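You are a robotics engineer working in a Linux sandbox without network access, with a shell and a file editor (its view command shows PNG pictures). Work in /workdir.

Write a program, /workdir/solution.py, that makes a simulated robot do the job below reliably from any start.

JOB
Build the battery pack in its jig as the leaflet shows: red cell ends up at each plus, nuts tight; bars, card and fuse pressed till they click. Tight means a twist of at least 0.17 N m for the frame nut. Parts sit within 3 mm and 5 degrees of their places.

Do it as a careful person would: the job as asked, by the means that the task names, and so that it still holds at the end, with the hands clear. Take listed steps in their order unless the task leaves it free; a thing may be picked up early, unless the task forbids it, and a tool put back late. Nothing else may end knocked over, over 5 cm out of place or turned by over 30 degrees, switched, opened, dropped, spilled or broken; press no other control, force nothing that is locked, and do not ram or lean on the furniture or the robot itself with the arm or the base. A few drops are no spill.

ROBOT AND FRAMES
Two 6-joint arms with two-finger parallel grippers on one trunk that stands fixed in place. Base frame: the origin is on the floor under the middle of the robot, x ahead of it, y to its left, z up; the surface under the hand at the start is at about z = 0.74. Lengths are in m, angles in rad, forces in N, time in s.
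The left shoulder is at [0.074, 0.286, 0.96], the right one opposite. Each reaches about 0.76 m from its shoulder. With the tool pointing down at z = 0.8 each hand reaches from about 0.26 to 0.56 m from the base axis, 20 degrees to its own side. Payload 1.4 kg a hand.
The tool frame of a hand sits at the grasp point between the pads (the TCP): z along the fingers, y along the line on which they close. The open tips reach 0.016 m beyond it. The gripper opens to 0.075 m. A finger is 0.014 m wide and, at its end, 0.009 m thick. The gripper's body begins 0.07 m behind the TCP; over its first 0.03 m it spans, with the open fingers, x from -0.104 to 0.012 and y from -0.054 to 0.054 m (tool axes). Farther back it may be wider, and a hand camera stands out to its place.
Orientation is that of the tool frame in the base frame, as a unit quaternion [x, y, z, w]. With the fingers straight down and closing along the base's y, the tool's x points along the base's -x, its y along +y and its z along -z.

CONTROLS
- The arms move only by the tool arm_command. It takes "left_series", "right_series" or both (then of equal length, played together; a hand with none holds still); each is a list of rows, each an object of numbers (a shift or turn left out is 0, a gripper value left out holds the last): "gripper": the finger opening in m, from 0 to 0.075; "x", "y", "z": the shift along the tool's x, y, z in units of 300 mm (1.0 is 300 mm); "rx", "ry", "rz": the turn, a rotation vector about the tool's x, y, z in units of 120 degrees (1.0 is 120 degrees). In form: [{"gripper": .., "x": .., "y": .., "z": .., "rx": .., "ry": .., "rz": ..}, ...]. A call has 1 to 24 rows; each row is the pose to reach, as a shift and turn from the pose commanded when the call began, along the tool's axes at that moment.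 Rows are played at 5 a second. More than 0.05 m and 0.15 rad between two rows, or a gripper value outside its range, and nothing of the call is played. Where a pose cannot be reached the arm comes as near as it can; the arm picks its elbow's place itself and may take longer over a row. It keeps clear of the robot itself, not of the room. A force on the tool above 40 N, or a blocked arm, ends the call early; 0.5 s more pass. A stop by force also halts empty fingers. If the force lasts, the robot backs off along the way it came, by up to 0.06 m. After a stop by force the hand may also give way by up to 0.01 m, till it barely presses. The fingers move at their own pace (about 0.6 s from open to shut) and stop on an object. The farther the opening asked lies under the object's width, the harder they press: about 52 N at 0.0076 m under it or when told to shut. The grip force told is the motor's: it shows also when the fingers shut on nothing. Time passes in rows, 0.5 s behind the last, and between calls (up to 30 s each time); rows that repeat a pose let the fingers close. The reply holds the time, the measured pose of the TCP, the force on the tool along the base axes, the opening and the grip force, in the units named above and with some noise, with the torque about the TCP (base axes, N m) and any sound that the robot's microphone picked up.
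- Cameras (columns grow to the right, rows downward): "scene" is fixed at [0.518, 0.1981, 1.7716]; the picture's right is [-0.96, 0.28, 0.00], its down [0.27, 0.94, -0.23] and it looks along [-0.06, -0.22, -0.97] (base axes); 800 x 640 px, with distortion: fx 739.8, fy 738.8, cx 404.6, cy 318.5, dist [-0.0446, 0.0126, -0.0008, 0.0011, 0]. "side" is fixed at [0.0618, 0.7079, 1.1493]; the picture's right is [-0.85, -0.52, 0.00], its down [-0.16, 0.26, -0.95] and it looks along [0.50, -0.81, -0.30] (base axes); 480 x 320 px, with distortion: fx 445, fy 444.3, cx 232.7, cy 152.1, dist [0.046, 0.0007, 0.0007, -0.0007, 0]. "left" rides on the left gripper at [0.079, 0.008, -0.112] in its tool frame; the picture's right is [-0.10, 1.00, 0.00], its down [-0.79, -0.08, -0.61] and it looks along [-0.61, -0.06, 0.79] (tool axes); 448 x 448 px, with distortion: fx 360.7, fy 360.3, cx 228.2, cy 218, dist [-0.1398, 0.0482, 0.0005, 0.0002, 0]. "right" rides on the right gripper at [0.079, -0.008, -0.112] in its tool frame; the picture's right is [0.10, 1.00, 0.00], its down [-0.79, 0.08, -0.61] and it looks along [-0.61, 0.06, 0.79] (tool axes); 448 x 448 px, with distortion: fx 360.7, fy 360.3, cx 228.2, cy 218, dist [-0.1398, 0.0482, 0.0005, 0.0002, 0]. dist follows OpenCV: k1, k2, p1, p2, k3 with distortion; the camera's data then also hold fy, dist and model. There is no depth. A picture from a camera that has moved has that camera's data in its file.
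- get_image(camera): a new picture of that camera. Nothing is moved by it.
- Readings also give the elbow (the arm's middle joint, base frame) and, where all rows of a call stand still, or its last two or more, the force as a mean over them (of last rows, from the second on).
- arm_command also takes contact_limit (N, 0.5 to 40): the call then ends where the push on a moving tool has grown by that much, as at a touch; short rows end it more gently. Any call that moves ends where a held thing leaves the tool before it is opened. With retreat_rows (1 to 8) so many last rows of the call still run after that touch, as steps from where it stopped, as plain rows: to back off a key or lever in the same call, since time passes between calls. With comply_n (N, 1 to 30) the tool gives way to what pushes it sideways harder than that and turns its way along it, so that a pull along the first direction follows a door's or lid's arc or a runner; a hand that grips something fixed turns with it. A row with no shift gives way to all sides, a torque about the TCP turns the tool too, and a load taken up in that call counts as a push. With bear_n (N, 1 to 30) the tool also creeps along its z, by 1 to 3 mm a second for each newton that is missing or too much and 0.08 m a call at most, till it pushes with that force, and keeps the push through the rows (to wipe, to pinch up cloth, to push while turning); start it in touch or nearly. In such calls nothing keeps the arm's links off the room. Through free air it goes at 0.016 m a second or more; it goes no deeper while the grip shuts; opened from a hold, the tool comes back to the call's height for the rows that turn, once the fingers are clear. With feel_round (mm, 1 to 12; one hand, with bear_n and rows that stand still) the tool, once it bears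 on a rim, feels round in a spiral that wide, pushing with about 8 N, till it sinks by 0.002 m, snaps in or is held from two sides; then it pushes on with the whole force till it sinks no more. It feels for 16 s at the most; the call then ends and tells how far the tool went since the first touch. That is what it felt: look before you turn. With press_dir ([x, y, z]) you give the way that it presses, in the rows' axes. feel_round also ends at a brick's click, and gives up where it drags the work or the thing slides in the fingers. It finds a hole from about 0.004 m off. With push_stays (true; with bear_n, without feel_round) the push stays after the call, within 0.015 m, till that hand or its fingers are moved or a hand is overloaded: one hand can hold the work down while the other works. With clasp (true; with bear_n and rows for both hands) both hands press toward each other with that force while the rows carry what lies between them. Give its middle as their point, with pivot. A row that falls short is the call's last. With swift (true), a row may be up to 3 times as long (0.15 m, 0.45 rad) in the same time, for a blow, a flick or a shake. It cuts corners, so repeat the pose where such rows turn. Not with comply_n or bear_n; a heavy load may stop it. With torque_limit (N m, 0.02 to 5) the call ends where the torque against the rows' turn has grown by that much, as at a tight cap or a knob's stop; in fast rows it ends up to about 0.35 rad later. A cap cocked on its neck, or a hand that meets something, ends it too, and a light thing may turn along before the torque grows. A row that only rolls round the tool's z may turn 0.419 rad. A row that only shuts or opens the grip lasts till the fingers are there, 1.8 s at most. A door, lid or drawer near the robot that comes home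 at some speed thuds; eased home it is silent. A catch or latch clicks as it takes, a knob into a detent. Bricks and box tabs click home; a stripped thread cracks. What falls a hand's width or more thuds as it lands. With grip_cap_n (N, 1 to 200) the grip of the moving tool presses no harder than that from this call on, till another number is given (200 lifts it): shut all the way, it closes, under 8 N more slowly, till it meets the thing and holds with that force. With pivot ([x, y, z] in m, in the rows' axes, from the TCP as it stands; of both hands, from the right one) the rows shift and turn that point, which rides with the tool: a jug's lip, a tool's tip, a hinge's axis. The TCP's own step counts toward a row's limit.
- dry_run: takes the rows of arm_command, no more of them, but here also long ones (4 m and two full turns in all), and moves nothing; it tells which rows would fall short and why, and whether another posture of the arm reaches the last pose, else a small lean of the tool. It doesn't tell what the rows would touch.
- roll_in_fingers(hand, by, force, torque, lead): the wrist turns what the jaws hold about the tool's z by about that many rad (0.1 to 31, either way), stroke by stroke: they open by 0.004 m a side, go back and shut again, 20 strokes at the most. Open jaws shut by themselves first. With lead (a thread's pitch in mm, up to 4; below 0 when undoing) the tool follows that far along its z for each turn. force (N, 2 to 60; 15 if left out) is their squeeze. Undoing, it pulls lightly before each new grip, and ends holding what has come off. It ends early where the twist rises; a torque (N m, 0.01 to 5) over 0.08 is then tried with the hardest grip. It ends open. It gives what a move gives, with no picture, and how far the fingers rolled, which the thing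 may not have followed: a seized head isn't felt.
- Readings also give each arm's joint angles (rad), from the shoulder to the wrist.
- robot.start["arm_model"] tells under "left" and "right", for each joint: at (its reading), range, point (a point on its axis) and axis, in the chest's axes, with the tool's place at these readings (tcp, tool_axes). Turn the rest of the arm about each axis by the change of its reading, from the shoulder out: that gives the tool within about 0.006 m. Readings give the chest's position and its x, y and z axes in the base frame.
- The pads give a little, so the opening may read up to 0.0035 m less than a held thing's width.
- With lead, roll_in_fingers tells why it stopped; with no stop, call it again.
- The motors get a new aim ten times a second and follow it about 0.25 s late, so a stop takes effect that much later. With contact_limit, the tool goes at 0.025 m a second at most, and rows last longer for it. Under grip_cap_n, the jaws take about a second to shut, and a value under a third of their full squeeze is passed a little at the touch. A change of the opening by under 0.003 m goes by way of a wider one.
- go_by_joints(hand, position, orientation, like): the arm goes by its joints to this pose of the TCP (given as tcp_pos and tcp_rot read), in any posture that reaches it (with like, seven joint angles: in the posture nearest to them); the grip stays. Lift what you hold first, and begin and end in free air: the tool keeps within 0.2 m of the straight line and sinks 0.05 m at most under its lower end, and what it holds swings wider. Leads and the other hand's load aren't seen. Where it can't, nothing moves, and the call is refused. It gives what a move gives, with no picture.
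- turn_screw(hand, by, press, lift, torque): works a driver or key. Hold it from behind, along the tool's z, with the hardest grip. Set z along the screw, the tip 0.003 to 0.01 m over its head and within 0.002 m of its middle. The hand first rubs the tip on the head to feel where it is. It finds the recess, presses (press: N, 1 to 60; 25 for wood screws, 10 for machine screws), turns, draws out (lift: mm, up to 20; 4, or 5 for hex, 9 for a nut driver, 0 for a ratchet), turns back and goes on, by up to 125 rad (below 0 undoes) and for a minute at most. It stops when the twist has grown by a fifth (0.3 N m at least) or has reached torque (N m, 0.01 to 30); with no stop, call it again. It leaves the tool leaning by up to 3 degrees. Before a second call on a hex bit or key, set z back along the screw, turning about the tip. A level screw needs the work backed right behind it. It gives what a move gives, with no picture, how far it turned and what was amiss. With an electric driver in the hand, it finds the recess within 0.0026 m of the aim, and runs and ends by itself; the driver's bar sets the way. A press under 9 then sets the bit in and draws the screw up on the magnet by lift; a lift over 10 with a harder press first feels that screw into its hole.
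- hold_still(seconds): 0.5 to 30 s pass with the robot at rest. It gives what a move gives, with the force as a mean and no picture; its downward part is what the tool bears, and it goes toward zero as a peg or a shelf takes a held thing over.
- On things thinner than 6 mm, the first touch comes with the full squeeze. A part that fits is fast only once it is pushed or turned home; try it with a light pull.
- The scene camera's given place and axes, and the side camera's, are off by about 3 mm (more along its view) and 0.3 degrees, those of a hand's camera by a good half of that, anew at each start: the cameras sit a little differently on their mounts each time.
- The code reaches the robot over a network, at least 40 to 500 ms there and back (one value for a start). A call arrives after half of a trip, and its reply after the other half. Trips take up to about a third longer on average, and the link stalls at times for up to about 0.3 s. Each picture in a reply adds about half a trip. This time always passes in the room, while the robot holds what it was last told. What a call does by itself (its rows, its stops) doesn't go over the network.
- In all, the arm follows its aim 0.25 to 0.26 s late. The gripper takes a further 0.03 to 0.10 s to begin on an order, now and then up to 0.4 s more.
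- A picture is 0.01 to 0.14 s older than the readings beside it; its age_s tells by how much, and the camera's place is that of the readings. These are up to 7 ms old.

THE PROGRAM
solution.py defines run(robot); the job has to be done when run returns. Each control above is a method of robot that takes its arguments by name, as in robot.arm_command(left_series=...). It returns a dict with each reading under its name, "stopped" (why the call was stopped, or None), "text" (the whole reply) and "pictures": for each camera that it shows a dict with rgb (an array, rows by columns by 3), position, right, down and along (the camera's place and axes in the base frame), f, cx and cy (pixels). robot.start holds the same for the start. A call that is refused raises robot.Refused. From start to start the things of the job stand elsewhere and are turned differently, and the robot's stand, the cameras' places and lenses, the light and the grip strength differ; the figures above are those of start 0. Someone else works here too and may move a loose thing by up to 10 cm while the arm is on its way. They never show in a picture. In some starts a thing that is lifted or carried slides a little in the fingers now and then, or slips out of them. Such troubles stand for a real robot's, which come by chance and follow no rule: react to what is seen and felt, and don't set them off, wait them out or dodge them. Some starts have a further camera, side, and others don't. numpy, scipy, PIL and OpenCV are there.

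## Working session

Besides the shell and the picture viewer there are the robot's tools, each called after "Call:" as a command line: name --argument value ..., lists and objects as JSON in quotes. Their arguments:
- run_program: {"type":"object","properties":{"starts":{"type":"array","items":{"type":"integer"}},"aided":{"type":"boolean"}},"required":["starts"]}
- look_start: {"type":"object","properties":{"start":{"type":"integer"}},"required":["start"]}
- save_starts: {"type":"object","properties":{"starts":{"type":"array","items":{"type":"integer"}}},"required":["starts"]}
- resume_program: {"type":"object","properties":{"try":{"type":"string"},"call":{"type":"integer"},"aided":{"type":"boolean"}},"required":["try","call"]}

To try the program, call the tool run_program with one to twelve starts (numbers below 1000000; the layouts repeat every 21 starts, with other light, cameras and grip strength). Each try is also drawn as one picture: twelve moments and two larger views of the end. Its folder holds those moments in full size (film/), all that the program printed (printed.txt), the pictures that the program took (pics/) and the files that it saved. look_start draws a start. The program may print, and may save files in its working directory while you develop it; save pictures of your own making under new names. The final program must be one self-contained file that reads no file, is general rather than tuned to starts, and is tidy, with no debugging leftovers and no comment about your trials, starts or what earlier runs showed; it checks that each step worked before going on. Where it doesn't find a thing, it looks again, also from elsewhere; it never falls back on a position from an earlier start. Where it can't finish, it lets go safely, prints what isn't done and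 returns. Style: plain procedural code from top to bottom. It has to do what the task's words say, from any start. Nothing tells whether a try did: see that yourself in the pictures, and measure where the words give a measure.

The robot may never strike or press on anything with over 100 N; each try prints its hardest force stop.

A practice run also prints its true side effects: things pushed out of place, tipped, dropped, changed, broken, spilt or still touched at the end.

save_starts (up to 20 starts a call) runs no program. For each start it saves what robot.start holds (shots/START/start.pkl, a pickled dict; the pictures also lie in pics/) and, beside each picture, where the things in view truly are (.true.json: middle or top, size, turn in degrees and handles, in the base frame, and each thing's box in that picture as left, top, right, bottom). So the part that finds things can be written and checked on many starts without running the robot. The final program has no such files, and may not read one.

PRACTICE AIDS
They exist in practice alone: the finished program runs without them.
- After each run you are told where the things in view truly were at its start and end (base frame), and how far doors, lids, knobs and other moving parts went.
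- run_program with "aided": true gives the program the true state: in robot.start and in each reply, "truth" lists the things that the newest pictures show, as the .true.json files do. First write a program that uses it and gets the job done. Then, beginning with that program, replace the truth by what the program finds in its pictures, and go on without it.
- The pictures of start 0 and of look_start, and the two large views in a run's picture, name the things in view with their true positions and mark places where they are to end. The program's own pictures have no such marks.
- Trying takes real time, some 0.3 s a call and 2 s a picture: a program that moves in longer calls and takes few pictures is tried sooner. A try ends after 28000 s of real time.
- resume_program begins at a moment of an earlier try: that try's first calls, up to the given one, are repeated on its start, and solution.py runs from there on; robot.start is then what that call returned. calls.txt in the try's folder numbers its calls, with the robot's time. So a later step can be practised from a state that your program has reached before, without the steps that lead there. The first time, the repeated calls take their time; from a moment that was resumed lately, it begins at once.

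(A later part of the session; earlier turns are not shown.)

```bash
cd /workdir; cat dev/hooks.py dev/run1.py dev/short.py dev/cfg.py ed.py lg.sh ev.sh build.py
```

```text
import pickle,os,time,traceback
from PIL import Image
np.set_printoptions(linewidth=200,suppress=True,precision=2)
D=Record(n=0,t=0,t0=time.time(),pics=0,cap=3300)
import builtins
LOG=open('log.txt','a',buffering=1)
def print(*a,**k): builtins.print(*a,**{**k,'file':LOG})
def say(*a): print(*a); builtins.print(*a)
def fmt(v): return '['+' '.join(f'{x:.1f}' for x in v)+']'
def six(v): return fmt(np.asarray(v)*[1,1,1,57.3,57.3,57.3])
class Spy:
    def __init__(s,r): s.r=r; s.start=r.start; s.Refused=r.Refused
    def __getattr__(s,name):
        f=getattr(s.r,name)
        def g(**k):
            if time.time()-D.t0>D.cap: raise SystemError('real-time cap')
            r=f(**k); D.n+=1
            if 'time' in r:
                D.t=r['time']; h=k.get('hand') or ('left' if 'left_series' in k else 'right'); rows=k.get(h+'_series',[])
                std=('time','left','right','chest')
                extra=[l for l in r['text'].split('\n') if not l.startswith(std) or 'hand' in l[:12]]
                last=[rows[-1].get(c,0)*300 for c in 'xyz'] if rows else []
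                a=[x for x in world.arms if x.name==h][0]
                print(f"  {D.n} t{D.t:.0f} {name[:4]} {h[0]} n{len(rows)} d{fmt(a.read[:3,:3]@last) if rows else ''} got{fmt(read_pose(r,h)[:3,3]-a.read[:3,3])} F{fmt(r[h+'_wrist_force'])}{' Mz%.2f G%.0f'%(r[h+'_moment'][2],r[h+'_grasp_force']) if 'torque_limit' in k or 'grip_cap_n' in k else ''} gap{r[h+'_finger_gap']*1000:.1f}",{a:b for a,b in k.items() if 'series' not in a} or '',r['stopped'] or '',*extra)
            elif name=='dry_run': print(' ',D.n,'dry',r['text'][:100])
            return r
        return g
def draw(shot,s=2):
    im=cv2.resize(np.uint8(shot.rgb),None,fx=s,fy=s,interpolation=cv2.INTER_CUBIC)
    pl=placed(known())
    if pl:
        sg=in_sight(shot,where(shot.camera),pl,pl)
        for p in pixels_of(shot,sg.edges[:,:3]): cv2.circle(im,tuple(np.round(((p+.5)*s-.5)*16).astype(int)),9,(255,0,255),-1,cv2.LINE_AA,4)
    return im
def state():
    return {k:v for k,v in world.__dict__.items() if k not in('robot','last','faults')}
def slim():
    for t in world.things: t.__dict__.pop('grips',None); t.__dict__.pop('result',None)
def checkpoint(extra=None):
    slim(); pickle.dump((state(),D.n,extra),open(f'ck{D.n:04d}.pkl','wb')); print('CHECKPOINT',D.n,f'real {time.time()-D.t0:.0f}s')
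_develop=develop
def develop(picture,camera):
    shapes=[t.__dict__.pop('shape') for t in world.things]; slim()
    pickle.dump((picture,camera,state()),open(f'p{D.n:04d}.pkl','wb'))
    for t,s in zip(world.things,shapes): t.shape=s
    return _develop(picture,camera)
_look=look
def look(arm):
    before=where(arm); loc=[t.local for t in world.things]
    shot=_look(arm); out=[]
    for t,l in zip(world.things,loc):
        if t.found and t.seen is not None:
            d=offset(l,t.local); big=length(d[:3])>.4 or t is arm.held
            if big or not t.seen: out.append(f"{t.kind}{'' if t.seen else '!!'} {t.result.support:.2f}/{t.result.colour:.2f}"+(six(d) if big else '') if t.result else t.kind+'!!none')
    print(f'  {D.n} look {arm.name[0]} hand',six(offset(before,where(arm))),' '.join(out))
    return shot
_pick=pick
def pick(leg):
    pit=lambda M:round(np.arctan2(-M[2,0],-M[2,2])/DEG)
    if leg.spot: print(f"PICK w{leg.width:.0f} to {leg.spot.base.kind} lean {offset(leg.spot.local,leg.spot.held)[4]:.2f} {leg.thing.kind} {leg.arm.name} at{fmt(where(leg.thing)[:3,3])} cost {leg.cost:.1f} legs {len(leg.legs)} pitch {pit(where(leg.thing)@leg.grip)}/{pit(pose_of(leg.spot)@leg.grip)} pad{fmt(apply(leg.grip,(0,0,PAD)))}")
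    return _pick(leg)
def restore(robot,path):
    st,D.n,extra=pickle.load(open(path,'rb')); world.__dict__.update(st); world.robot=robot
    for t in world.things: t.shape=shape_of(t.kind)
    for s,n in zip(world.seats,leaflet_steps()): s.__dict__.update({k:v for k,v in n.__dict__.items() if k not in ('part','done')})
    return extra
def rel(thing,spot):
    d=offset(pose_of(spot),where(thing)); R=where(spot.base)[:3,:3].T
    return fmt(R@(where(thing)[:3,3]-pose_of(spot)[:3,3]))+fmt(R@pose_of(spot)[:3,:3]@d[3:]*57.3)
_in=is_in
def is_in(thing,spot,h):
    v=_in(thing,spot,h)
    if getattr(D,'lastin',None)==(D.n,v): return v
    D.lastin=(D.n,v); print(f'      in? {v} {thing.kind} out {standing_out(thing,spot):.1f}',rel(thing,spot)); return v
def traced(name):
    f=globals()[name]
    def g(arm,*a,**o):
        t=arm.held if getattr(D,'held',None) is arm.held else None
        b=t and rel(t,D.spot); f(arm,*a,**o)
        if t: print('      '+name,t.kind,b.split(']')[0]+'] ->',rel(t,D.spot))
    globals()[name]=g
traced('lower'); traced('bear_down')
_lu=line_up
def line_up(arm,spot,aim): D.spot=spot; D.held=arm.held; print('    AIM',fmt(aim)); return _lu(arm,spot,aim)
_pd0=put_down
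def put_down(arm,spot): D.spot=spot; D.held=arm.held; print('PUT',arm.held.kind,fmt(pose_of(spot)[:3,3])); return _pd0(arm,spot)
_pp=plan_press
def plan_press(thing):
    w=_pp(thing); M=where(thing)@w[1]; print('THUMB',thing.kind,w[0].name,'z',M[:3,2],'x',M[:3,0]); return w
_sd=slide_doubt
def slide_doubt(shot,thing):
    d=_sd(shot,thing)
    if d[0]>.5: print('      SLID',thing.kind,d[0])
    return d
_ch=clear_hands
def clear_hands(): print('CLEAR HANDS'); _ch()
_pd=plan_drag
def plan_drag(thing):
    w=_pd(thing)
    if w: M=where(thing)@w.tool; print('DRAG',w.pressed,thing.kind,w.arm.name,fmt(where(thing)[:3,3]),'shift',fmt(w.shift),'z',M[:3,2],'x',M[:3,0])
    return w
_lose=lose
def lose(thing): print('LOSE',thing.kind,fmt(where(thing)[:3,3])); _lose(thing)
_search=search
def search(shot,thing,turns,least):
    _search(shot,thing,turns,least)
    if D.n>8: print('   search',thing.kind,least,thing.seen,[(round(r[0],2),fmt((where(r[1])@r[2])[:3,3]),round(r[2][2,2],1)) for r in world.last[:2]])
_nt=note_trouble
def note_trouble(trouble):
    if not isinstance(trouble,Trouble): print('EXCEPTION',''.join(traceback.format_exception(trouble)[-4:]))
    print('TROUBLE',end=' '); _nt(trouble)
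_att=attempt
def attempt(step,*a):
    _att(step,*a)
    if step is advance and a[0].done:
        D.out.append(f"{a[0].kind[:4]} {D.t-D.last:.0f}"); D.last=D.t; print('SEAT',D.out[-1],f'real {time.time()-D.t0:.0f}')
D.out=[]; D.last=0
_pf=plan_fetch
def plan_fetch(thing):
    w=_pf(thing)
    if w: print('FETCH',thing.kind,w.roll)
    return w
_run=run
def run(robot):
    robot=Spy(robot); D.cap=4500
    try: _run(robot); look_from_above()
    except SystemError: D.out.append('CAP')
    except Exception: traceback.print_exc(file=__import__('sys').stdout)
    say(', '.join(D.out),'| NOT DONE:',[s.kind for s in world.seats if not s.done],f'real {time.time()-D.t0:.0f}')
_hm=height_map
D.ghosts=False
def height_map(things):
    extra=[]
    if D.ghosts and any(t is world.seats[0].part for t in things) and len(things)>5:
        for s in world.seats[9:15]:
            extra.append(Record(kind='x',shape=shape_of(s.kind),parent=world.seats[0].part,local=s.local,slot=slice(STATES-6,STATES)))
    return _hm(list(things)+extra)
def probe():
    front=world.leaflets.argmax(0); cols=np.flatnonzero(world.leaflets.any(0)&(np.abs(MAP_Y)<230))
    y=float(np.clip(-200,MAP_Y[cols[0]]+60,MAP_Y[cols[-1]]-60)); xf=MAP_X[front[int((y-MAP_Y[0])/CELL)]]; arm=world.arms[1]
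    say('leaflet front',xf,y,MAP_Y[cols[[0,-1]]])
    for h,p in ((110,55),(160,65),(210,70),(260,75)):
        yaw=np.arctan2(y+286,xf-74); T=pointing_down((xf-50,y,table_level()+h),yaw,p*DEG)@pose((0,0,-TIP))
        travel(arm,T,0); T2=pose((h/1.9+70,0,0))@T
        for _ in range(3):
            r=go(arm,T2,5,contact_limit=4); say('PROBE',h,fmt(apply(where(arm),(0,0,TIP))-(xf,y,table_level())),fmt(arm.force),r['stopped'])
            if length(arm.force)>6 or not r['stopped']: break
        go(arm,T)
_sink=sink_in
def sink_in(arm,spot):
    if D.drop:
        D.drop-=1; j=route(arm,hand_over(arm,spot,60)); n=np.random.default_rng(D.n).integers(3,len(j)*6//10); sweep(arm,j[:n+9])
        t=arm.held; print('DROP',t.kind,fmt(where(t)[:3,3])); set_fingers(arm,t.width+8); set_fingers(arm,0); check_hold(arm)
    _sink(arm,spot)
_install=install
def install(arm,seat,spot):
    if seat.kind in ('frame','nut') or seat.kind.endswith('bar'):
        if D.drop: sink_in(arm,spot)
        t=arm.held; look(arm); put_down(arm,spare_spot(arm)); seat.done=True; return
    _install(arm,seat,spot)
def fill(*a,**k): return _fill(*a,**k)
def _fill(mask, pixels, value=1): cv2.fillConvexPoly(mask, cv2.convexHull(np.int32(np.round(np.clip(pixels, -9999, 9999)))), value)
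def run(robot):
    robot=Spy(robot); k=int(os.getcwd().split('start')[-1]); D.cap=CAP; D.drop=0
    try:
        set_up(robot); get_bearings()
        if k in PROBES: probe()
        for i in [0]+DROPS.get(k,[15,16]):
            seat=world.seats[i]; D.drop=int(k in DROPS and i>0); D.ghosts=i>14 and k not in DROPS
            for _ in range(9):
                if not seat.done: attempt(advance,seat)
            if not seat.done: D.out.append(seat.kind+' FAILED')
        [park(a) for a in world.arms]; look_from_above()
    except SystemError: D.out.append('CAP')
    except Exception: traceback.print_exc(file=__import__('sys').stdout)
    say(', '.join(D.out),f'real {time.time()-D.t0:.0f}')
CAP=1200; PROBES=(23,); DROPS={22:[1,2,5,6],30:[12,13,14,10],31:[9,15,16,11]}
def sub(f,a,b,n=1):
    f='/workdir/src/'+f+'.py' if '/' not in f else f
    s=open(f).read(); assert a in s,(f,a); open(f,'w').write(s.replace(a,b,n))
def cut(f,a,b,new):
    f='/workdir/src/'+f+'.py' if '/' not in f else f
    s=open(f).read(); i=s.index(a); j=s.index(b,i+1) if b else len(s); open(f,'w').write(s[:i]+new+s[j:])
#!/bin/bash
# lg.sh run [from] [to]
f=/workdir/runs/$1/log.txt; [ -f $f ] || f=/workdir/runs/$1/printed.txt
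sed -e "s/; the commanded pose now lies on the row's line, as far along as the tool got//g; s/the force on the tool changed by as much as was asked/TOUCH/g; s/'grip_cap_n'/cap/; s/'torque_limit'/tl/; s/ {'contact_limit': 5}//; s/; the commanded pose is now the measured one//g; s/, 'press_dir': \[[^]]*\]//; s/stopped in row [0-9]* ([a-z]* hand): //g; s/stops so far: [0-9]*, the hardest at [0-9]* N//; s/np.float64//g; s/ (the readings are from after the stop)//g; s/it sank and bears again, or is held from two sides/SANK/g; s/the [a-z]* tool went since the first touch://; s/the force on the tool passed its limit at/FORCE/g; s/ arm_ / /; s/-0\.0\b/0/g; s/ 0\.0\b/ 0/g" $f | awk -v a=${2:-0} -v b=${3:-99999} '{ if ($1 ~ /^[0-9]+$/) n=$1+0; if (n>=a && n<=b) print }' | cut -c1-${W:-260}
#!/bin/bash
# key events
/workdir/lg.sh $1 $2 $3 | grep -v "^  [0-9]* \(look\|dry\)\|^   search\|CHECKP\|^PROBE" | awk '!/^  [0-9]+ t/ || /bear_n|heard|FORCE|roll|blocked|reach/' | sed "s/ n[0-9]* d\[[^]]*\]//; s/{'contact_limit': 5}//; s/^ *//" | cut -c1-${W:-150} | uniq
import sys,glob,os
parts=['a_geom','col']+sorted(os.path.basename(p)[:-3] for p in glob.glob('/workdir/src/[b-y]_*.py'))
text=''.join(open(f'/workdir/src/{p}.py').read() for p in parts if os.path.exists(f'/workdir/src/{p}.py'))
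for extra in sys.argv[1:]: text+='\n\n'+open(extra).read()
open('/workdir/solution.py','w').write(text.rstrip()+'\n')
print(len(text.splitlines()),'lines')
```

```bash
cd /workdir; W=170 ./ev.sh 028_start0 | tail -60; echo ======; W=170 ./ev.sh 028_start8 | tail -70
```

```text
in? False holder out 9.5 [-1.6 -13.8 6.2][-1.3 1.1 0.5]
TROUBLE the holder does not go into its place
CLEAR HANDS
TROUBLE there is no room to put the holder down
LOSE holder [407.7 -79.8 768.9]
PICK w56 to jig lean 0.00 holder right at[409.0 -83.1 748.1] cost 0.8 legs 1 pitch 5/5 pad[0.0 0 14.0]
AIM [0.0 0]
SLID holder 1.4
lower holder [1.2 1.7 10.2] -> [0.6 0 8.2][-0.1 -0.3 0.3]
145 t345 r got[0.9 1.6 -0.8] F[-4.3 -2.0 3.2] gap55.6 {'bear_n': 4} 
bear_down holder [0.6 0 8.2] -> [0.3 2.3 7.2][0.8 0.1 0.3]
148 t354 r got[-0.8 -2.6 -5.2] F[0.6 -0.8 6.2] gap55.6 {'bear_n': 4} 
bear_down holder [0.3 2.3 7.2] -> [0.3 0 2.7][0.3 0.3 0.3]
150 t362 r got[0.8 -0.3 -1.0] F[-5.2 -1.9 1.0] gap55.6 {'bear_n': 4} 
bear_down holder [0.3 0 2.7] -> [1.3 -1.2 2.7][-0.1 -0.5 0.1]
in? True holder out 2.2 [-0.3 -1.2 2.1][0.0 -0.2 0.6]
in? True holder out 1.1 [0.7 -0.2 0.7][0.0 0.6 0.2]
SEAT hold 370 real 826
PICK w60 to holder lean 0.00 card right at[550.9 -360.7 741.4] cost 5.1 legs 1 pitch 43/45 pad[-6.0 0 30.0]
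AIM [-0.7 0]
lower card [-0.9 0.2 15.0] -> [-0.2 -0.2 13.6][-0.2 0.2 -0.1]
in? False card out 13.4 [-0.7 0.4 13.3][-0.1 1.1 0.1]
AIM [-2.0 0]
lower card [-1.9 0 14.9] -> [-1.3 -1.0 2.9][0.2 -0.4 -0.1]
in? True card out 2.6 [-0.4 -0.1 2.5][0.1 -0.5 0]
186 t432 r got[3.1 -0.8 -7.8] F[-6.2 -3.9 5.9] gap58.7 {'bear_n': 20, 'feel_round': 3} SANK  [0.0025, -0.0018, -0.0051] heard: snap SANK
bear_down card [-0.4 -0.1 2.5] -> [5.9 -1.3 -1.2][0.0 -9.6 -2.0]
in? False card out 0.9 [5.9 -0.6 0.5][0.0 -8.8 -1.7]
PICK w60 to holder lean 0.00 card right at[407.3 -114.4 754.4] cost 6.4 legs 1 pitch 59/50 pad[-6.0 0 30.0]
201 t456 r got[-1.2 -0.8 1.1] F[0.4 0 0.9] gap58.7 {'contact_limit': 3} TOUCH heard: pop TOUCH
TROUBLE the card is stuck in the pack
CLEAR HANDS
in? True card out 2.3 [3.4 -0.1 1.8][0.4 -5.7 -0.9]
THUMB card left z [ 0.17  0.03 -0.98] x [0.97 0.17 0.17]
212 t482 l got[0.5 -0.6 -2.8] F[0.9 -1.3 0.3] gap0.0 TOUCH heard: snap TOUCH
in? False card out 2.8 [2.1 0.6 1.9][1.4 -3.1 -0.7]
TROUBLE the card is not fast in its place
CLEAR HANDS
in? True card out 2.8 [2.1 0.6 1.9][1.4 -3.1 -0.7]
in? False card out 2.8 [2.1 0.6 1.9][1.4 -3.1 -0.7]
THUMB card left z [ 0.34  0.06 -0.94] x [0.93 0.16 0.34]
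226 t507 l got[3.0 2.7 -5.9] F[-13.0 1.6 25.0] gap0.0 {'bear_n': 25} 
in? True card out 1.4 [0.5 2.0 0.3][2.0 -1.2 -0.3]
SEAT card 144 real 1025
PICK w29 to node lean 0.00 fuse right at[461.8 -250.3 740.3] cost 21.4 legs 2 pitch 15/15 pad[-7.6 0 26.0]
PUT fuse [364.0 -305.2 740.2]
lower fuse [0.1 -1.5 4.7] -> [-0.3 -0.2 0.5][-0.1 -0.2 0]
PICK w29 to holder lean 0.00 fuse right at[363.6 -305.9 740.2] cost 7.1 legs 1 pitch -25/65 pad[-7.6 0 22.0]
AIM [-0.7 0]
lower fuse [-0.3 -0.5 13.5] -> [1.4 -0.1 11.3][0.3 -0.8 -0.3]
in? False fuse out 10.6 [2.0 -0.2 10.5][0.1 -0.8 -0.1]
AIM [-2.0 0]
lower fuse [-1.8 0.7 13.6] -> [0.4 2.8 11.8][0.2 -0.5 -0.3]
in? False fuse out 11.3 [2.2 1.6 11.2][-0.1 -0.7 -0.5]
AIM [0.6 0]
lower fuse [0.7 0 12.9] -> [1.9 -0.1 7.1][0.4 -0.2 -0.3]
in? True fuse out 6.6 [2.6 -0.3 6.6][0.2 -0.2 -0.2]
298 t644 r got[-1.6 0.3 -8.2] F[-2.0 -1.4 2.6] gap27.9 {'bear_n': 20, 'feel_round': 3} SANK  [-0.0017, -0.0002, -0.0065] heard: snap SANK
bear_down fuse [2.6 -0.3 6.6] -> [2.3 0 0.2][1.2 -5.5 -0.3]
hold 370, card 144, CAP real 1203
======
lower card [0.5 -0.7 15.6] -> [0.2 -1.4 14.3][-0.1 -13.2 0]
in? False card out 15.1 [0.4 -2.3 14.8][0 -13.5 -0.1]
AIM [-3.3 0]
SLID card 6.0
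lower card [-2.0 0.8 15.5] -> [0.0 0.9 10.4][0.3 -13.7 0]
in? False card out 11.6 [-0.9 1.2 11.2][0.4 -14.0 0.1]
AIM [1.9 0]
TROUBLE the right hand is held up
CLEAR HANDS
PUT card [451.4 -417.8 743.4]
AIM [-0.7 0]
SLID card 1.4
lower card [-0.7 -0.1 14.2] -> [-0.4 -0.1 4.0][-0.2 -0.1 0]
in? True card out 4.0 [-0.3 -1.0 4.0][-0.1 0 0]
PICK w6 to holder lean -0.23 card right at[451.2 -417.7 748.0] cost 10.0 legs 1 pitch 15/15 pad[0.0 0 34.0]
AIM [-0.7 0]
lower card [0.2 0.5 15.4] -> [0.2 0.7 12.8][0.1 -13.5 0.1]
in? False card out 13.1 [-0.3 0.4 12.7][0.2 -13.6 0.1]
AIM [-2.0 0]
lower card [-0.9 0.2 15.4] -> [-0.2 0.1 12.2][0.3 -13.7 -0.2]
in? False card out 13.2 [-0.5 0.5 12.7][0.4 -13.9 -0.1]
AIM [0.6 0]
TROUBLE the right hand is held up
CLEAR HANDS
PUT card [451.6 -417.5 744.2]
AIM [-0.7 0]
lower card [-0.6 0.3 14.3] -> [-0.5 1.2 4.3][0.3 -0.2 -0.2]
in? True card out 4.3 [-0.3 0.7 4.1][0.5 -0.1 -0.1]
PICK w6 to holder lean -0.23 card right at[451.7 -416.5 749.1] cost 12.8 legs 1 pitch -4/-5 pad[0.0 0 37.0]
AIM [-0.7 0]
lower card [0.6 1.0 15.6] -> [0.5 2.5 15.7][0.7 -13.2 -0.5]
in? False card out 16.6 [0.9 1.5 15.8][1.0 -13.2 -0.6]
AIM [-2.0 0]
lower card [-0.6 -0.2 15.1] -> [-1.5 0.2 10.7][0.1 -13.3 0]
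in? False card out 10.9 [-0.7 -0.6 10.5][0.2 -13.2 0.1]
AIM [0.6 0]
lower card [0.9 -0.1 14.9] -> [0.4 0.2 8.7][0.1 -12.6 0.1]
in? False card out 9.6 [0.5 -0.3 9.2][0.3 -12.7 0.2]
AIM [-0.7 1.2]
lower card [0.3 1.1 15.1] -> [0.5 1.6 14.2][-0.3 -12.8 -0.1]
in? False card out 14.9 [0.8 0.2 14.5][-0.2 -12.7 -0.3]
AIM [-0.7 -1.2]
lower card [0.5 -1.1 15.3] -> [0.0 -0.9 8.9][0 -13.1 0.1]
in? False card out 9.3 [0.4 -1.0 9.0][0.1 -13.1 0.3]
AIM [-3.3 0]
lower card [-1.4 0.5 15.6] -> [-0.5 -0.1 9.2][0.2 -13.5 -0.3]
in? False card out 9.9 [0.1 -1.0 9.4][0.3 -13.5 -0.1]
AIM [1.9 0]
lower card [2.4 0.4 15.2] -> [3.1 1.1 14.8][0.2 -13.2 -0.1]
in? False card out 15.6 [3.2 0.9 15.0][0.5 -13.2 0.1]
AIM [-2.0 1.2]
lower card [-1.3 1.1 14.7] -> [0.4 3.2 14.9][0.5 -13.6 0.1]
in? False card out 15.4 [0.9 2.8 14.8][0.7 -13.5 0.2]
AIM [0.6 -1.2]
lower card [1.1 -1.1 15.4] -> [2.1 -0.8 14.5][0.1 -13.4 0.2]
in? False card out 15.0 [2.8 -1.6 14.6][0.3 -13.2 0.1]
AIM [-2.0 -1.2]
lower card [-1.1 -0.7 15.5] -> [-0.3 -0.8 8.2][0.0 -13.7 0.1]
in? True card out 8.6 [0.3 -0.6 8.2][0.3 -13.6 0.2]
in? True card out 2.3 [-1.5 -0.4 1.9][0.6 1.7 0.7]
THUMB card left z [ 0.34  0.   -0.94] x [0.94 0.   0.34]
377 t535 l got[7.9 -0.2 -15.1] F[-5.9 3.1 19.0] gap0.0 {'bear_n': 25}  left hand out of reach, approached as far as the arm can: row 15 (row 15: the arm wo
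in? True card out 0.8 [-0.5 0.8 0.7][0.3 0.8 0.6]
SEAT card 345 real 1152
PICK w29 to card rack lean 0.28 fuse right at[387.1 -282.4 743.9] cost 31.6 legs 1 pitch -20/70 pad[-7.6 0 22.0]
PUT fuse [451.6 -417.3 746.1]
AIM [-0.7 0]
lower fuse [-1.4 -0.1 13.4] -> [1.5 -0.7 6.9][-0.6 15.4 0]
in? True fuse out 7.9 [1.5 -2.3 7.1][-0.6 15.3 -0.3]
hold 194, card 345, CAP real 1201
```

```bash
cd /workdir; W=170 ./ev.sh 028_start30 | tail -70; echo ======; W=170 ./ev.sh 028_start31 | tail -50; echo =====;  W=170 ./ev.sh 028_start22 | tail -50
```

```text
PICK w16 to holder lean 0.00 blue bar right at[448.5 10.1 738.8] cost 1.3 legs 1 pitch 20/20 pad[0.0 0 15.0]
DROP blue bar [447.3 9.5 801.8]
TROUBLE the blue bar slipped out of the fingers
CLEAR HANDS
LOSE blue bar [446.2 10.0 801.9]
PICK w16 to holder lean 0.00 blue bar left at[448.0 36.0 738.6] cost 0.5 legs 1 pitch 20/20 pad[0.0 0 15.0]
SLID blue bar 6.0
PUT blue bar [440.0 40.0 738.9]
lower blue bar [-0.5 -1.2 4.4] -> [-1.1 -1.1 0.6][-0.6 0.2 -0.2]
SEAT blue 68 real 489
PICK w16 to holder lean 0.00 yellow bar right at[393.4 -255.6 738.9] cost 0.8 legs 1 pitch 20/20 pad[0.0 0 15.0]
DROP yellow bar [421.6 -59.9 850.8]
87 t196 r got[-0.3 0.5 -0.1] F[-0.8 0.2 -0.1] gap23.6   heard: thud
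TROUBLE the yellow bar slipped out of the fingers
CLEAR HANDS
LOSE yellow bar [420.6 -59.3 850.4]
DRAG True yellow bar right [441.0 -90.2 755.3] shift [6.8 -22.0 0] z [ 0.09 -0.15 -0.98] x [-0.49  0.85 -0.17]
102 t256 r got[2.9 -6.0 -11.2] F[-0.7 5.0 9.5] gap0.0 {'bear_n': 6} 
DRAG True yellow bar right [439.2 -91.6 755.2] shift [4.5 -22.6 0] z [ 0. -0. -1.] x [-0.5   0.87 -0.  ]
TROUBLE the right hand is held up
CLEAR HANDS
DRAG True yellow bar right [439.4 -91.0 755.5] shift [4.9 -22.5 0] z [ 0. -0. -1.] x [-0.34  0.94 -0.  ]
TROUBLE the right hand is held up
CLEAR HANDS
DRAG True yellow bar right [433.6 -91.0 755.4] shift [5.0 -22.5 0] z [ 0.11 -0.13 -0.98] x [-0.63  0.75 -0.17]
TROUBLE the right hand is held up
CLEAR HANDS
DRAG True yellow bar right [434.3 -91.3 755.4] shift [4.9 -22.5 0] z [ 0.09 -0.15 -0.98] x [-0.49  0.85 -0.17]
TROUBLE the right hand is held up
CLEAR HANDS
DRAG True yellow bar right [434.7 -91.5 755.3] shift [4.5 -22.6 0] z [ 0. -0. -1.] x [-0.17  0.98 -0.  ]
TROUBLE the right hand is held up
CLEAR HANDS
DRAG True yellow bar right [433.6 -91.2 755.3] shift [4.6 -22.5 0] z [ 0. -0. -1.] x [-0.77  0.64 -0.  ]
TROUBLE the right hand is held up
CLEAR HANDS
DRAG True yellow bar right [433.1 -89.4 755.3] shift [5.6 -22.3 0] z [ 0.3   0.17 -0.94] x [-0.81 -0.47 -0.34]
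TROUBLE the right hand is held up
CLEAR HANDS
PICK w16 to holder lean 0.00 red bar left at[420.3 329.5 738.7] cost 0.1 legs 1 pitch 10/10 pad[0.0 0 15.0]
DROP red bar [385.7 196.8 862.9]
168 t368 l got[-1.0 -0.6 -0.3] F[-0.5 0.4 -1.3] gap23.5   heard: thud
TROUBLE the red bar slipped out of the fingers
CLEAR HANDS
LOSE red bar [384.9 196.5 862.8]
PICK w16 to holder lean 0.00 red bar left at[461.6 239.5 738.6] cost 0.3 legs 1 pitch 5/5 pad[0.0 0 15.0]
LOSE red bar [461.6 239.5 738.5]
TROUBLE the fingers missed the red bar
CLEAR HANDS
PICK w16 to holder lean 0.00 red bar left at[469.9 244.5 738.6] cost 1.1 legs 1 pitch -5/-5 pad[0.0 0 15.0]
LOSE red bar [462.7 241.2 738.5]
TROUBLE the fingers missed the red bar
CLEAR HANDS
PICK w40 to holder lean 0.00 red bar left at[461.1 239.5 743.0] cost 2.4 legs 1 pitch 24/5 pad[0.0 0 15.0]
SLID red bar 1.4
PUT red bar [440.0 240.0 738.7]
SLID red bar 6.0
lower red bar [-1.1 0.4 4.0] -> [-1.0 -0.4 0.7][0 0 -0.1]
SEAT red  321 real 1083
PICK w23 to holder lean 0.00 nut left at[397.6 265.4 738.7] cost 0.1 legs 1 pitch 10/10 pad[0.0 0 11.0]
DROP nut [376.7 235.3 852.2]
238 t522 l got[0.2 0.2 0.3] F[0.9 0.8 -0.6] gap31.3   heard: thud
TROUBLE the nut slipped out of the fingers
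CLEAR HANDS
LOSE nut [376.9 235.5 852.6]
PICK w23 to holder lean 0.00 nut left at[367.0 293.7 738.8] cost 0.1 legs 1 pitch 10/10 pad[0.0 0 11.0]
PUT nut [380.0 320.0 738.7]
lower nut [0.3 1.7 4.2] -> [-0.2 1.7 -1.1][0 0.3 0.3]
SEAT nut 65 real 1194
hold 104, blue 68, yellow bar FAILED, red  321, nut 65 real 1199
======
bear_down holder [-0.2 -5.8 5.3] -> [-1.1 -3.1 5.7][-0.6 0.5 0.9]
in? False holder out 8.2 [1.5 -3.0 5.2][-1.3 0.2 1.2]
AIM [-1.3 0]
lower holder [-1.2 0.2 8.6] -> [-1.9 1.5 6.8][0.5 0.1 0]
70 t183 l got[0.7 -1.9 -6.5] F[-3.7 5.4 3.3] gap55.6 {'bear_n': 4} 
bear_down holder [-1.9 1.5 6.8] -> [-2.7 0 0.6][-0.2 0.6 -0.1]
in? True holder out 0.9 [-0.1 -0.3 0.7][0.0 0.4 0.2]
in? True holder out 0.8 [-1.2 0.9 0.4][0.1 0.4 0]
SEAT hold 190 real 501
PICK w30 to holder lean 0.00 frame left at[567.5 97.6 736.8] cost 3.5 legs 1 pitch 40/40 pad[0.0 0 11.5]
DROP frame [457.0 -0.7 857.0]
TROUBLE the frame slipped out of the fingers
CLEAR HANDS
LOSE frame [459.2 -1.6 859.7]
DRAG True frame left [470.4 20.3 751.9] shift [-21.0 9.3 0] z [ 0.3  -0.17 -0.94] x [-0.81  0.47 -0.34]
99 t270 l got[-4.1 0.7 -1.5] F[3.7 -1.9 7.5] gap0.0 {'bear_n': 6} 
DRAG True frame left [480.6 15.2 751.8] shift [21.0 -9.4 0] z [ 0.3  -0.17 -0.94] x [-0.81  0.47 -0.34]
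LOSE blue bar [494.5 -31.2 736.6]
111 t310 l got[14.8 -5.9 -31.3] F[-6.2 2.7 8.2] gap0.0 {'bear_n': 6} 
PICK w30 to holder lean 0.00 frame right at[467.2 20.6 736.6] cost 1.0 legs 1 pitch 20/20 pad[0.0 0 11.5]
PUT frame [460.0 60.0 736.6]
lower frame [-0.9 -0.4 4.5] -> [-0.7 0 0.2][0.1 0.1 0.2]
SEAT fram 186 real 864
PICK w6 to holder lean 0.00 card right at[487.7 -315.1 740.8] cost 2.3 legs 1 pitch 10/10 pad[0.0 0 34.0]
DROP card [386.3 -147.5 865.0]
TROUBLE the card slipped out of the fingers
CLEAR HANDS
LOSE card [386.0 -147.1 865.0]
LOSE card [445.7 -136.2 740.0]
TROUBLE the card cannot be reached
CLEAR HANDS
LOSE card [437.3 -126.1 740.0]
TROUBLE the card cannot be reached
CLEAR HANDS
LOSE card [423.2 -167.8 739.6]
TROUBLE the card cannot be reached
CLEAR HANDS
LOSE card [423.3 -167.8 739.6]
TROUBLE the card cannot be reached
CLEAR HANDS
LOSE card [446.2 -137.0 740.0]
TROUBLE the card cannot be reached
CLEAR HANDS
LOSE card [446.2 -137.0 739.9]
TROUBLE the card cannot be reached
CLEAR HANDS
LOSE card [446.3 -137.1 739.9]
TROUBLE the card cannot be reached
CLEAR HANDS
hold 190, fram 186, CAP real 1202
=====
PICK w18 to holder lean 0.00 plus cell right at[428.0 -194.5 739.4] cost 1.2 legs 1 pitch 30/30 pad[0.0 0 57.0]
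DROP plus cell [430.4 -182.8 839.3]
51 t123 r got[1.6 0.8 0.5] F[-2.7 -0.6 -0.8] gap25.8   heard: thud
TROUBLE the plus cell slipped out of the fingers
CLEAR HANDS
LOSE plus cell [431.4 -181.3 840.0]
PICK w18 to holder lean 0.00 plus cell right at[495.2 -46.4 743.3] cost 1.4 legs 1 pitch 30/30 pad[0.0 0 57.0]
AIM [0.0 0]
lower plus cell [-0.8 -0.4 14.3] -> [0.0 0.3 2.7][0 -0.2 0.6]
in? True plus cell out 2.4 [-0.4 1.2 2.4][-0.1 -0.2 0.6]
in? True plus cell out -0.2 [0 0.3 -0.2][-0.2 -0.3 0.6]
SEAT plus 68 real 509
PICK w18 to holder lean 0.00 plus cell right at[549.8 -146.4 744.0] cost 1.2 legs 1 pitch 25/25 pad[0 0 57.0]
DROP plus cell [436.4 11.6 842.3]
91 t188 r got[0.6 0.8 1.0] F[-0.7 -0.1 -0.7] gap25.6   heard: thud
TROUBLE the plus cell slipped out of the fingers
CLEAR HANDS
LOSE plus cell [437.2 13.4 844.2]
PICK w18 to holder lean 0.00 plus cell right at[549.8 -96.6 743.9] cost 1.4 legs 1 pitch 29/30 pad[0.0 0 57.0]
AIM [0.0 0]
lower plus cell [-0.1 0.5 15.7] -> [0.1 -0.3 -0.5][0.1 -0.1 0]
in? True plus cell out -0.4 [0.2 0.4 -0.4][0.1 -0.1 0]
in? True plus cell out -0.5 [0.7 0.5 -0.5][0 -0.5 0]
SEAT plus 61 real 630
PICK w18 to holder lean 0.00 minus cell right at[495.0 -146.8 743.7] cost 0.8 legs 1 pitch 20/20 pad[0.0 0 57.0]
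DROP minus cell [493.4 -144.0 839.2]
TROUBLE the minus cell slipped out of the fingers
CLEAR HANDS
LOSE minus cell [494.4 -143.3 841.4]
PICK w18 to holder lean 0.00 minus cell right at[495.0 -96.6 743.8] cost 0.9 legs 1 pitch 25/25 pad[0.0 0 57.0]
AIM [0.0 0]
lower minus cell [-1.4 -0.4 16.5] -> [-0.2 -0.8 2.5][-0.2 -0.2 0.2]
in? True minus cell out 2.4 [0.0 0.1 2.4][-0.1 -0.2 0.2]
in? True minus cell out 0.7 [-0.3 -0.9 0.7][0.3 0.5 0.2]
SEAT minu 62 real 750
PICK w18 to holder lean 0.00 minus cell right at[550.2 -196.2 744.0] cost 0.9 legs 1 pitch 25/25 pad[0 0 57.0]
DROP minus cell [486.5 -89.3 841.6]
TROUBLE the minus cell slipped out of the fingers
CLEAR HANDS
LOSE minus cell [487.0 -89.0 843.8]
PICK w18 to holder lean 0.00 minus cell right at[550.1 -46.4 744.1] cost 1.6 legs 1 pitch 30/30 pad[0.0 0 57.0]
AIM [0.0 0]
lower minus cell [-0.1 1.1 17.0] -> [0.2 -0.2 13.2][0.1 -0.4 0.2]
in? False minus cell out 13.2 [-0.3 0.6 13.2][0.1 -0.4 0.3]
AIM [0.0 0]
lower minus cell [-0.2 0.1 15.7] -> [0.8 -1.1 1.7][-0.2 0.1 -0.2]
in? True minus cell out 1.5 [0.4 0 1.5][-0.2 0.1 -0.2]
in? True minus cell out -0.2 [0.7 0.1 -0.2][-0.6 -0.3 -0.2]
SEAT minu 88 real 906
hold 100, plus 68, plus 61, minu 62, minu 88 real 914
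```

```bash
cd /workdir; W=200 ./lg.sh 028_start0 20 130 | grep -v "^  [0-9]* t[0-9]* r n[0-9]* d\[[^]]*\] got\[[^]]*\] F\[[^]]*\] gap[0-9.]*  *$" | head -130
```

```text
  20 look l hand [2.0 -0.1 1.2 0.3 0.2 -0.2] 
  21 t89 l n4 d[1.9 0.6 -22.7] got[3.2 1.1 -22.4] F[-2.3 1.0 0.4] gap70.8  
  22 look l hand [-0.9 -0.7 0.4 0.2 -0.1 0] 
  23 t92 l n4 d[-0.9 0.7 -20.4] got[0.2 0.3 -20.2] F[0.4 0.7 1.1] gap70.8  
  24 t93 l n2 d[-1.2 0.6 -0.3] got[-0.8 0.8 -1.7] F[2.9 -2.6 2.8] gap70.7  
  25 t95 l n2 d[-0.4 -0.2 1.3] got[-0.1 0 0.3] F[2.9 -0.5 1.2] gap70.8  
  26 t96 l n3 d[0.0 0 0] got[-0.4 -0.1 0] F[-1.0 0.1 0.3] gap55.3  
  27 t98 l n4 d[0.1 0.5 39.9] got[-3.5 0.5 36.4] F[1.7 -0.2 -3.3] gap55.3  
  28 t102 l n12 d[-98.9 -159.8 4.1] got[-98.1 -157.6 5.1] F[-4.4 3.6 -2.1] gap55.3  
    AIM [0.0 0]
  29 look l hand [-0.6 -1.8 -0.4 0.1 0.3 -0.3] holder 0.74/0.86[0 0.1 0.1 0.2 -0.1 0.1]
  30 t105 l n3 d[1.1 -1.9 -16.7] got[2.5 -0.2 -16.9] F[-1.4 1.7 -2.1] gap55.3  
  31 t106 l n2 d[-1.7 -1.7 0.1] got[-2.5 -1.6 -1.1] F[1.6 -1.2 -2.3] gap55.3  
  32 look l hand [1.2 0.7 -0.7 0 0.1 -0.3] holder 0.65/0.80[0.0 0.1 0 0.1 0 0]
  33 t109 l n2 d[0.2 -1.5 -1.2] got[1.1 -0.5 -1.3] F[2.7 -2.4 -0.2] gap55.3  
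  34 t110 l n2 d[-1.0 -0.8 0] got[-0.8 -0.9 -0.1] F[2.5 -1.9 0.7] gap55.3  
  35 t112 l n8 d[0 -0.2 -9.9] got[-1.2 1.5 -2.0] F[0.2 -0.1 -1.3] gap55.3 TOUCH TOUCH
  36 t115 l n7 d[0 -0.1 -8.0] got[-0.2 -1.2 -5.9] F[1.1 2.0 1.3] gap55.3 
      lower holder [0.3 -0.1 9.2] -> [-1.1 0.3 1.3][0.3 -0.5 -0.3]
  37 look l hand [-1.0 0.5 -0.5 0 -0.1 -0.1] holder 0.69/0.75[0 0 0 0.3 0 0]
      in? False holder out 3.5 [-0.6 -0.5 2.3][0.5 -0.4 -0.2]
  38 t118 l n2 d[0.0 0.1 11.2] got[0.1 1.9 4.4] F[1.3 -0.2 -4.0] gap55.3  
    AIM [-1.3 0]
  39 look l hand [0.3 -0.5 0.7 0.1 0.2 0] holder 0.71/0.77[0 0 0 0 0 0]
  40 t120 l n2 d[-0.1 -0.9 5.9] got[0 1.4 6.1] F[0.3 0.4 -4.0] gap55.3  
  41 t122 l n2 d[0 -2.4 -0.4] got[0.8 -2.5 2.2] F[1.1 -0.4 -1.9] gap55.3  
  42 t123 l n2 d[-0.9 0.3 -2.5] got[-1.0 0.5 -1.5] F[0.1 -0.1 -1.6] gap55.3  
  43 look l hand [-1.3 -0.4 -0.2 0.1 -0.2 0] holder 0.67/0.81[0 0 0 -0.1 0 0]
  44 t126 l n2 d[0.5 0.9 -4.3] got[0.5 1.6 -4.4] F[-0.3 -0.5 -1.0] gap55.3  
  45 t127 l n2 d[0 -0.6 0.1] got[0.5 -1.7 -1.0] F[2.6 -1.7 -0.7] gap55.3  
  46 t129 l n2 d[-0.5 1.3 1.1] got[-0.4 0.2 0.3] F[3.6 -3.1 -1.9] gap55.3  
  47 t130 l n2 d[-0.1 1.2 0.7] got[0.1 1.5 1.4] F[-0.4 1.7 -2.1] gap55.3  
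  48 t132 l n9 d[-0.1 -0.2 -11.1] got[-0.4 0.1 -0.6] F[0.3 -1.3 0.3] gap55.3 TOUCH TOUCH
  49 t134 l n9 d[-0.1 -0.2 -10.5] got[-0.2 -0.2 -0.3] F[3.4 -3.2 1.4] gap55.3 TOUCH TOUCH
      lower holder [-1.1 0.1 10.0] -> [-1.8 0.1 9.1][0.1 0.1 -0.4]
  50 t139 l n24 d[0 0 0] got[0.3 -0.2 -8.3] F[-4.3 5.2 2.9] gap55.3 {'bear_n': 4} 
  51 t141 l n3 d[-10.9 6.8 -1.9] got[-0.5 0.3 0.1] F[2.7 -2.3 4.0] gap55.3  
  52 t142 l n3 d[13.1 -8.8 8.1] got[1.6 -0.3 0.7] F[0.0 0.8 1.2] gap55.3  
      bear_down holder [-1.8 0.1 9.1] -> [-0.3 -1.2 1.8][-0.6 -0.1 -0.4]
  53 t148 l n24 d[0.0 0 0] got[1.0 0.7 0.3] F[4.0 -3.9 3.7] gap55.8 {'bear_n': 4} 
  54 t150 l n3 d[12.5 -8.6 7.8] got[1.6 0 0.8] F[-3.3 3.2 -1.4] gap55.5  
  55 t151 l n3 d[-13.6 11.7 -6.3] got[-2.3 -0.3 -0.8] F[-4.2 4.0 -0.6] gap55.5  
  56 t153 l n3 d[-14.7 11.4 -5.9] got[-2.7 1.6 -1.0] F[1.5 -0.9 1.7] gap55.5  
      bear_down holder [-0.3 -1.2 1.8] -> [-2.7 0.8 1.2][0.2 0.3 0.1]
  57 look l hand [-0.4 1.4 -1.3 -0.3 -0.1 -0.2] holder 0.64/0.74[-0.1 -0.1 0.1 0.2 0.1 0]
      in? False holder out 3.4 [-1.3 0.9 2.6][0.3 0.2 0.4]
  58 t156 l n2 d[0.0 0.2 11.4] got[0.5 2.0 4.3] F[3.2 -3.0 -5.3] gap55.5  
    AIM [1.3 0]
  59 look l hand [0 -0.4 0.7 -0.1 0.1 0] holder 0.69/0.73[0.0 0 0 0 0 0]
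  60 t159 l n2 d[2.7 -2.2 5.6] got[-0.7 3.8 4.7] F[2.9 -2.3 -2.7] gap55.5  
  61 t160 l n2 d[3.5 -5.8 0.9] got[0.2 -0.6 0.7] F[0.2 -0.1 -3.0] gap55.5  
  62 t162 l n2 d[3.3 -5.2 0.2] got[0.4 -4.9 0.2] F[1.3 -0.5 -2.8] gap55.5  
  63 t163 l n2 d[3.0 -0.2 0] got[3.0 -0.4 0] F[0.9 -1.3 -2.2] gap55.5  
  64 look l hand [-0.7 -2.2 0.2 0.2 0.1 -0.1] holder 0.66/0.79[0.0 0 0 0 0 0]
  65 t166 l n2 d[2.3 0.9 -2.5] got[1.2 1.1 -3.4] F[0.8 -2.4 -2.8] gap55.5  
  66 t167 l n2 d[1.1 -0.1 0.9] got[0.9 0.2 0.8] F[-1.7 1.2 -2.7] gap55.5  
  67 t169 l n8 d[-0.1 -0.2 -10.1] got[-1.5 -3.8 -3.6] F[-2.5 2.0 -0.4] gap55.5 TOUCH TOUCH
  68 t171 l n5 d[0 -0.1 -6.4] got[0.3 -0.4 -0.2] F[-1.1 1.2 0.1] gap55.5 TOUCH TOUCH
      lower holder [1.0 0.2 9.2] -> [-0.1 -4.3 5.3][-1.1 0.4 0]
  69 t177 l n24 d[0.0 0 0] got[-0.5 -1.0 -1.3] F[-4.8 4.6 4.0] gap55.5 {'bear_n': 4} 
  70 t179 l n3 d[-10.3 4.0 -0.2] got[-1.2 0 0.5] F[-2.4 1.6 0.6] gap55.5  
      bear_down holder [-0.1 -4.3 5.3] -> [-1.7 -6.1 4.7][-1.9 1.1 0.2]
  71 t184 l n24 d[0 0 0] got[0.6 -0.9 0.4] F[2.5 -3.9 3.9] gap55.5 {'bear_n': 4} 
  72 t186 l n3 d[12.7 -11.2 9.2] got[1.6 -1.2 0.9] F[-3.0 2.0 -2.2] gap55.5  
  73 t188 l n3 d[-11.6 8.2 -5.9] got[-2.1 0.7 -1.2] F[0.3 0 2.3] gap55.5  
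      bear_down holder [-1.7 -6.1 4.7] -> [-1.3 -7.6 4.8][-2.0 0.4 -0.2]
  74 t193 l n24 d[0 0 0] got[-1.3 1.1 -0.6] F[-3.3 4.3 3.0] gap55.5 {'bear_n': 4} 
  75 t195 l n2 d[-6.7 4.2 -0.5] got[-0.7 0 0.3] F[-0.8 1.7 2.5] gap55.5  
      bear_down holder [-1.3 -7.6 4.8] -> [-3.5 -6.6 4.6][-2.1 1.4 0]
  76 look l hand [-0.5 1.9 -1.5 -0.2 -0.1 -0.2] holder 0.64/0.72[0.0 -0.1 0.1 0.7 -0.1 -0.1]
      in? False holder out 9.9 [-1.5 -6.4 6.2][-1.4 1.2 0.2]
  77 t198 l n2 d[0.0 0 4.9] got[0.1 1.1 1.1] F[1.3 -0.6 -0.4] gap55.5  
    AIM [0.0 1.2]
  78 look l hand [0 0.1 0.6 0 0 0] holder 0.63/0.75[0 0 0 0.1 0 0]
  79 t200 l n2 d[1.1 6.5 4.9] got[-0.2 7.7 2.8] F[3.3 -1.7 -3.4] gap55.5  
  80 t202 l n2 d[1.5 -1.0 2.1] got[-3.8 1.5 0.4] F[-0.4 -0.3 -2.3] gap55.5  
  81 t203 l n2 d[5.5 -2.5 1.8] got[-0.2 2.6 0.8] F[3.0 -2.7 -1.7] gap55.5  
  82 t204 l n2 d[5.7 -5.0 1.0] got[4.6 -2.6 0.9] F[1.7 -1.6 -1.7] gap55.5  
  83 look l hand [-1.2 -3.5 0.9 0.4 0.2 0] holder 0.67/0.79[0.0 0 -0.1 0 0 0]
  84 t207 l n2 d[4.8 -0.8 -2.1] got[6.7 1.2 -1.2] F[-2.8 2.9 -1.2] gap55.5  
  85 t208 l n2 d[-2.0 -2.0 -0.9] got[-0.8 -1.6 -0.7] F[-1.1 0.2 -0.3] gap55.5  
  86 t210 l n2 d[-1.2 -0.4 -0.1] got[-0.9 -0.5 -0.3] F[-1.7 1.2 -1.7] gap55.5  
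  87 t212 l n8 d[0 -0.2 -9.8] got[-0.1 0.2 -0.4] F[-1.0 1.8 0.3] gap55.5 TOUCH TOUCH
  88 t213 l n8 d[0 -0.2 -9.4] got[0.4 0.3 -0.1] F[1.0 0.6 1.6] gap55.5 TOUCH TOUCH
      lower holder [0.4 1.1 9.1] -> [0.8 1.6 8.6][0.0 -0.4 0]
  89 t219 l n24 d[0 0 0] got[0.9 -1.9 -0.7] F[-4.6 4.5 3.5] gap55.5 {'bear_n': 4} 
  90 t221 l n3 d[-11.1 5.5 -1.4] got[-1.9 -0.4 0.3] F[2.3 0.3 5.1] gap55.5  
  91 t222 l n3 d[12.5 -7.1 8.4] got[1.6 1.6 0.9] F[-3.2 4.3 -1.1] gap55.5  
  92 t224 l n3 d[-12.0 12.4 -6.6] got[-2.3 1.2 -0.9] F[0.1 0.3 1.2] gap55.5  
      bear_down holder [0.8 1.6 8.6] -> [-0.5 1.8 8.0][-0.5 0 0.1]
  93 t230 l n24 d[0.0 0 0] got[-0.9 1.1 -6.5] F[4.4 -5.1 1.9] gap55.5 {'bear_n': 4} 
  94 t231 l n3 d[13.2 -11.2 8.0] got[2.9 -0.5 0.9] F[0.9 -1.4 -0.2] gap55.5  
      bear_down holder [-0.5 1.8 8.0] -> [1.8 2.6 2.4][0.2 -0.3 0]
  95 t237 l n24 d[0.0 0 0] got[-1.9 -3.0 -1.2] F[-5.2 5.9 3.4] gap55.5 {'bear_n': 4} 
  96 t239 l n3 d[-13.9 9.2 -2.9] got[-1.1 0.1 0.1] F[-1.7 2.7 2.1] gap55.5  
      bear_down holder [1.8 2.6 2.4] -> [-1.4 -0.6 1.2][-0.8 0.7 0.1]
      SLID holder 1.4
  97 look l hand [-0.7 1.4 -1.6 0 -0.3 -0.2] holder 0.63/0.75[0.0 0.1 0 1.7 0 0]
      in? False holder out 4.6 [0.1 -0.4 3.0][0.6 0.7 0.2]
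  98 t242 l n2 d[0.0 0.1 10.2] got[-0.7 2.3 3.1] F[4.5 -3.4 -4.3] gap55.5  
    AIM [0.0 -1.2]
  99 look l hand [0.8 -0.4 0.7 0.1 0.1 -0.1] holder 0.62/0.75[0.0 0 0 0 0 0]
  100 t244 l n2 d[1.0 -3.1 6.9] got[-1.7 4.1 4.5] F[3.3 -2.7 -3.6] gap55.5  
  101 t246 l n2 d[2.9 -7.1 2.5] got[-0.9 -2.9 1.5] F[3.2 -3.6 -2.7] gap55.5  
  102 t247 l n2 d[3.8 -4.1 1.0] got[2.4 -3.8 2.9] F[1.9 -1.1 -2.0] gap55.5  
  103 t248 l n2 d[1.6 -0.2 -2.0] got[1.0 -0.3 -1.2] F[-2.2 2.1 -1.2] gap55.5  
  104 look l hand [-1.0 -0.9 0.2 0.1 0 -0.2] holder 0.61/0.80[0.0 0 0 0 0 0]
  105 t251 l n2 d[1.4 1.0 -3.5] got[2.5 1.9 -3.8] F[0.0 -0.7 -1.4] gap55.5  
  106 t253 l n2 d[-1.0 -0.8 0.2] got[-0.6 -0.8 0.2] F[0.3 -0.6 -1.3] gap55.5  
  107 t254 l n8 d[0 -0.2 -10.0] got[0.0 -0.9 -2.5] F[2.1 -3.3 -1.0] gap55.5 TOUCH TOUCH
  108 t256 l n6 d[0 -0.2 -7.4] got[-0.8 -1.7 -1.3] F[0.1 0.4 -0.6] gap55.5 TOUCH TOUCH
  109 t258 l n5 d[0 -0.1 -6.0] got[-0.4 -0.5 0.1] F[-2.4 2.2 -0.3] gap55.5 TOUCH TOUCH
      lower holder [0.4 -1.2 9.3] -> [-0.8 -4.7 5.5][-1.1 0.2 -0.3]
  110 t264 l n24 d[0.0 0 0] got[0.1 -0.8 -1.1] F[-4.2 4.6 3.3] gap55.5 {'bear_n': 4} 
  111 t266 l n3 d[-10.0 5.0 -1.2] got[-1.0 0.1 0.4] F[2.0 -1.0 2.2] gap55.5  
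      bear_down holder [-0.8 -4.7 5.5] -> [-2.1 -6.2 4.9][-1.3 1.0 -0.1]
  112 t271 l n24 d[0.0 0 0] got[1.2 -0.3 -0.1] F[2.9 -3.8 3.9] gap55.5 {'bear_n': 4} 
  113 t273 l n4 d[13.9 -11.6 10.1] got[1.6 -1.1 1.4] F[-1.6 0.2 -2.2] gap55.5  
      bear_down holder [-2.1 -6.2 4.9] -> [1.0 -7.9 6.1][-1.5 -0.3 -0.1]
  114 t279 l n24 d[0.0 0 0] got[-0.5 -3.5 -1.2] F[-5.7 3.7 3.1] gap55.5 {'bear_n': 4} 
  115 t281 l n3 d[-14.5 3.8 -1.3] got[-3.0 -1.6 0.5] F[-1.6 2.1 0.8] gap55.5  
      bear_down holder [1.0 -7.9 6.1] -> [-2.9 -13.4 5.4][-2.7 1.2 0.2]
      SLID holder 1.4
  116 look l hand [-0.8 1.2 -0.6 -0.2 -0.1 -0.2] holder 0.57/0.73[0 0.1 0 1.5 0 0]
      in? False holder out 9.5 [-1.6 -13.8 6.2][-1.3 1.1 0.5]
  117 t284 l n2 d[0.0 0.1 5.2] got[0 1.3 1.7] F[3.4 -1.2 -2.8] gap55.5  
TROUBLE the holder does not go into its place
CLEAR HANDS
  118 t285 l n3 d[0.1 0.4 25.0] got[-7.7 7.6 18.3] F[0.8 -0.2 -3.2] gap55.5  
TROUBLE there is no room to put the holder down
```

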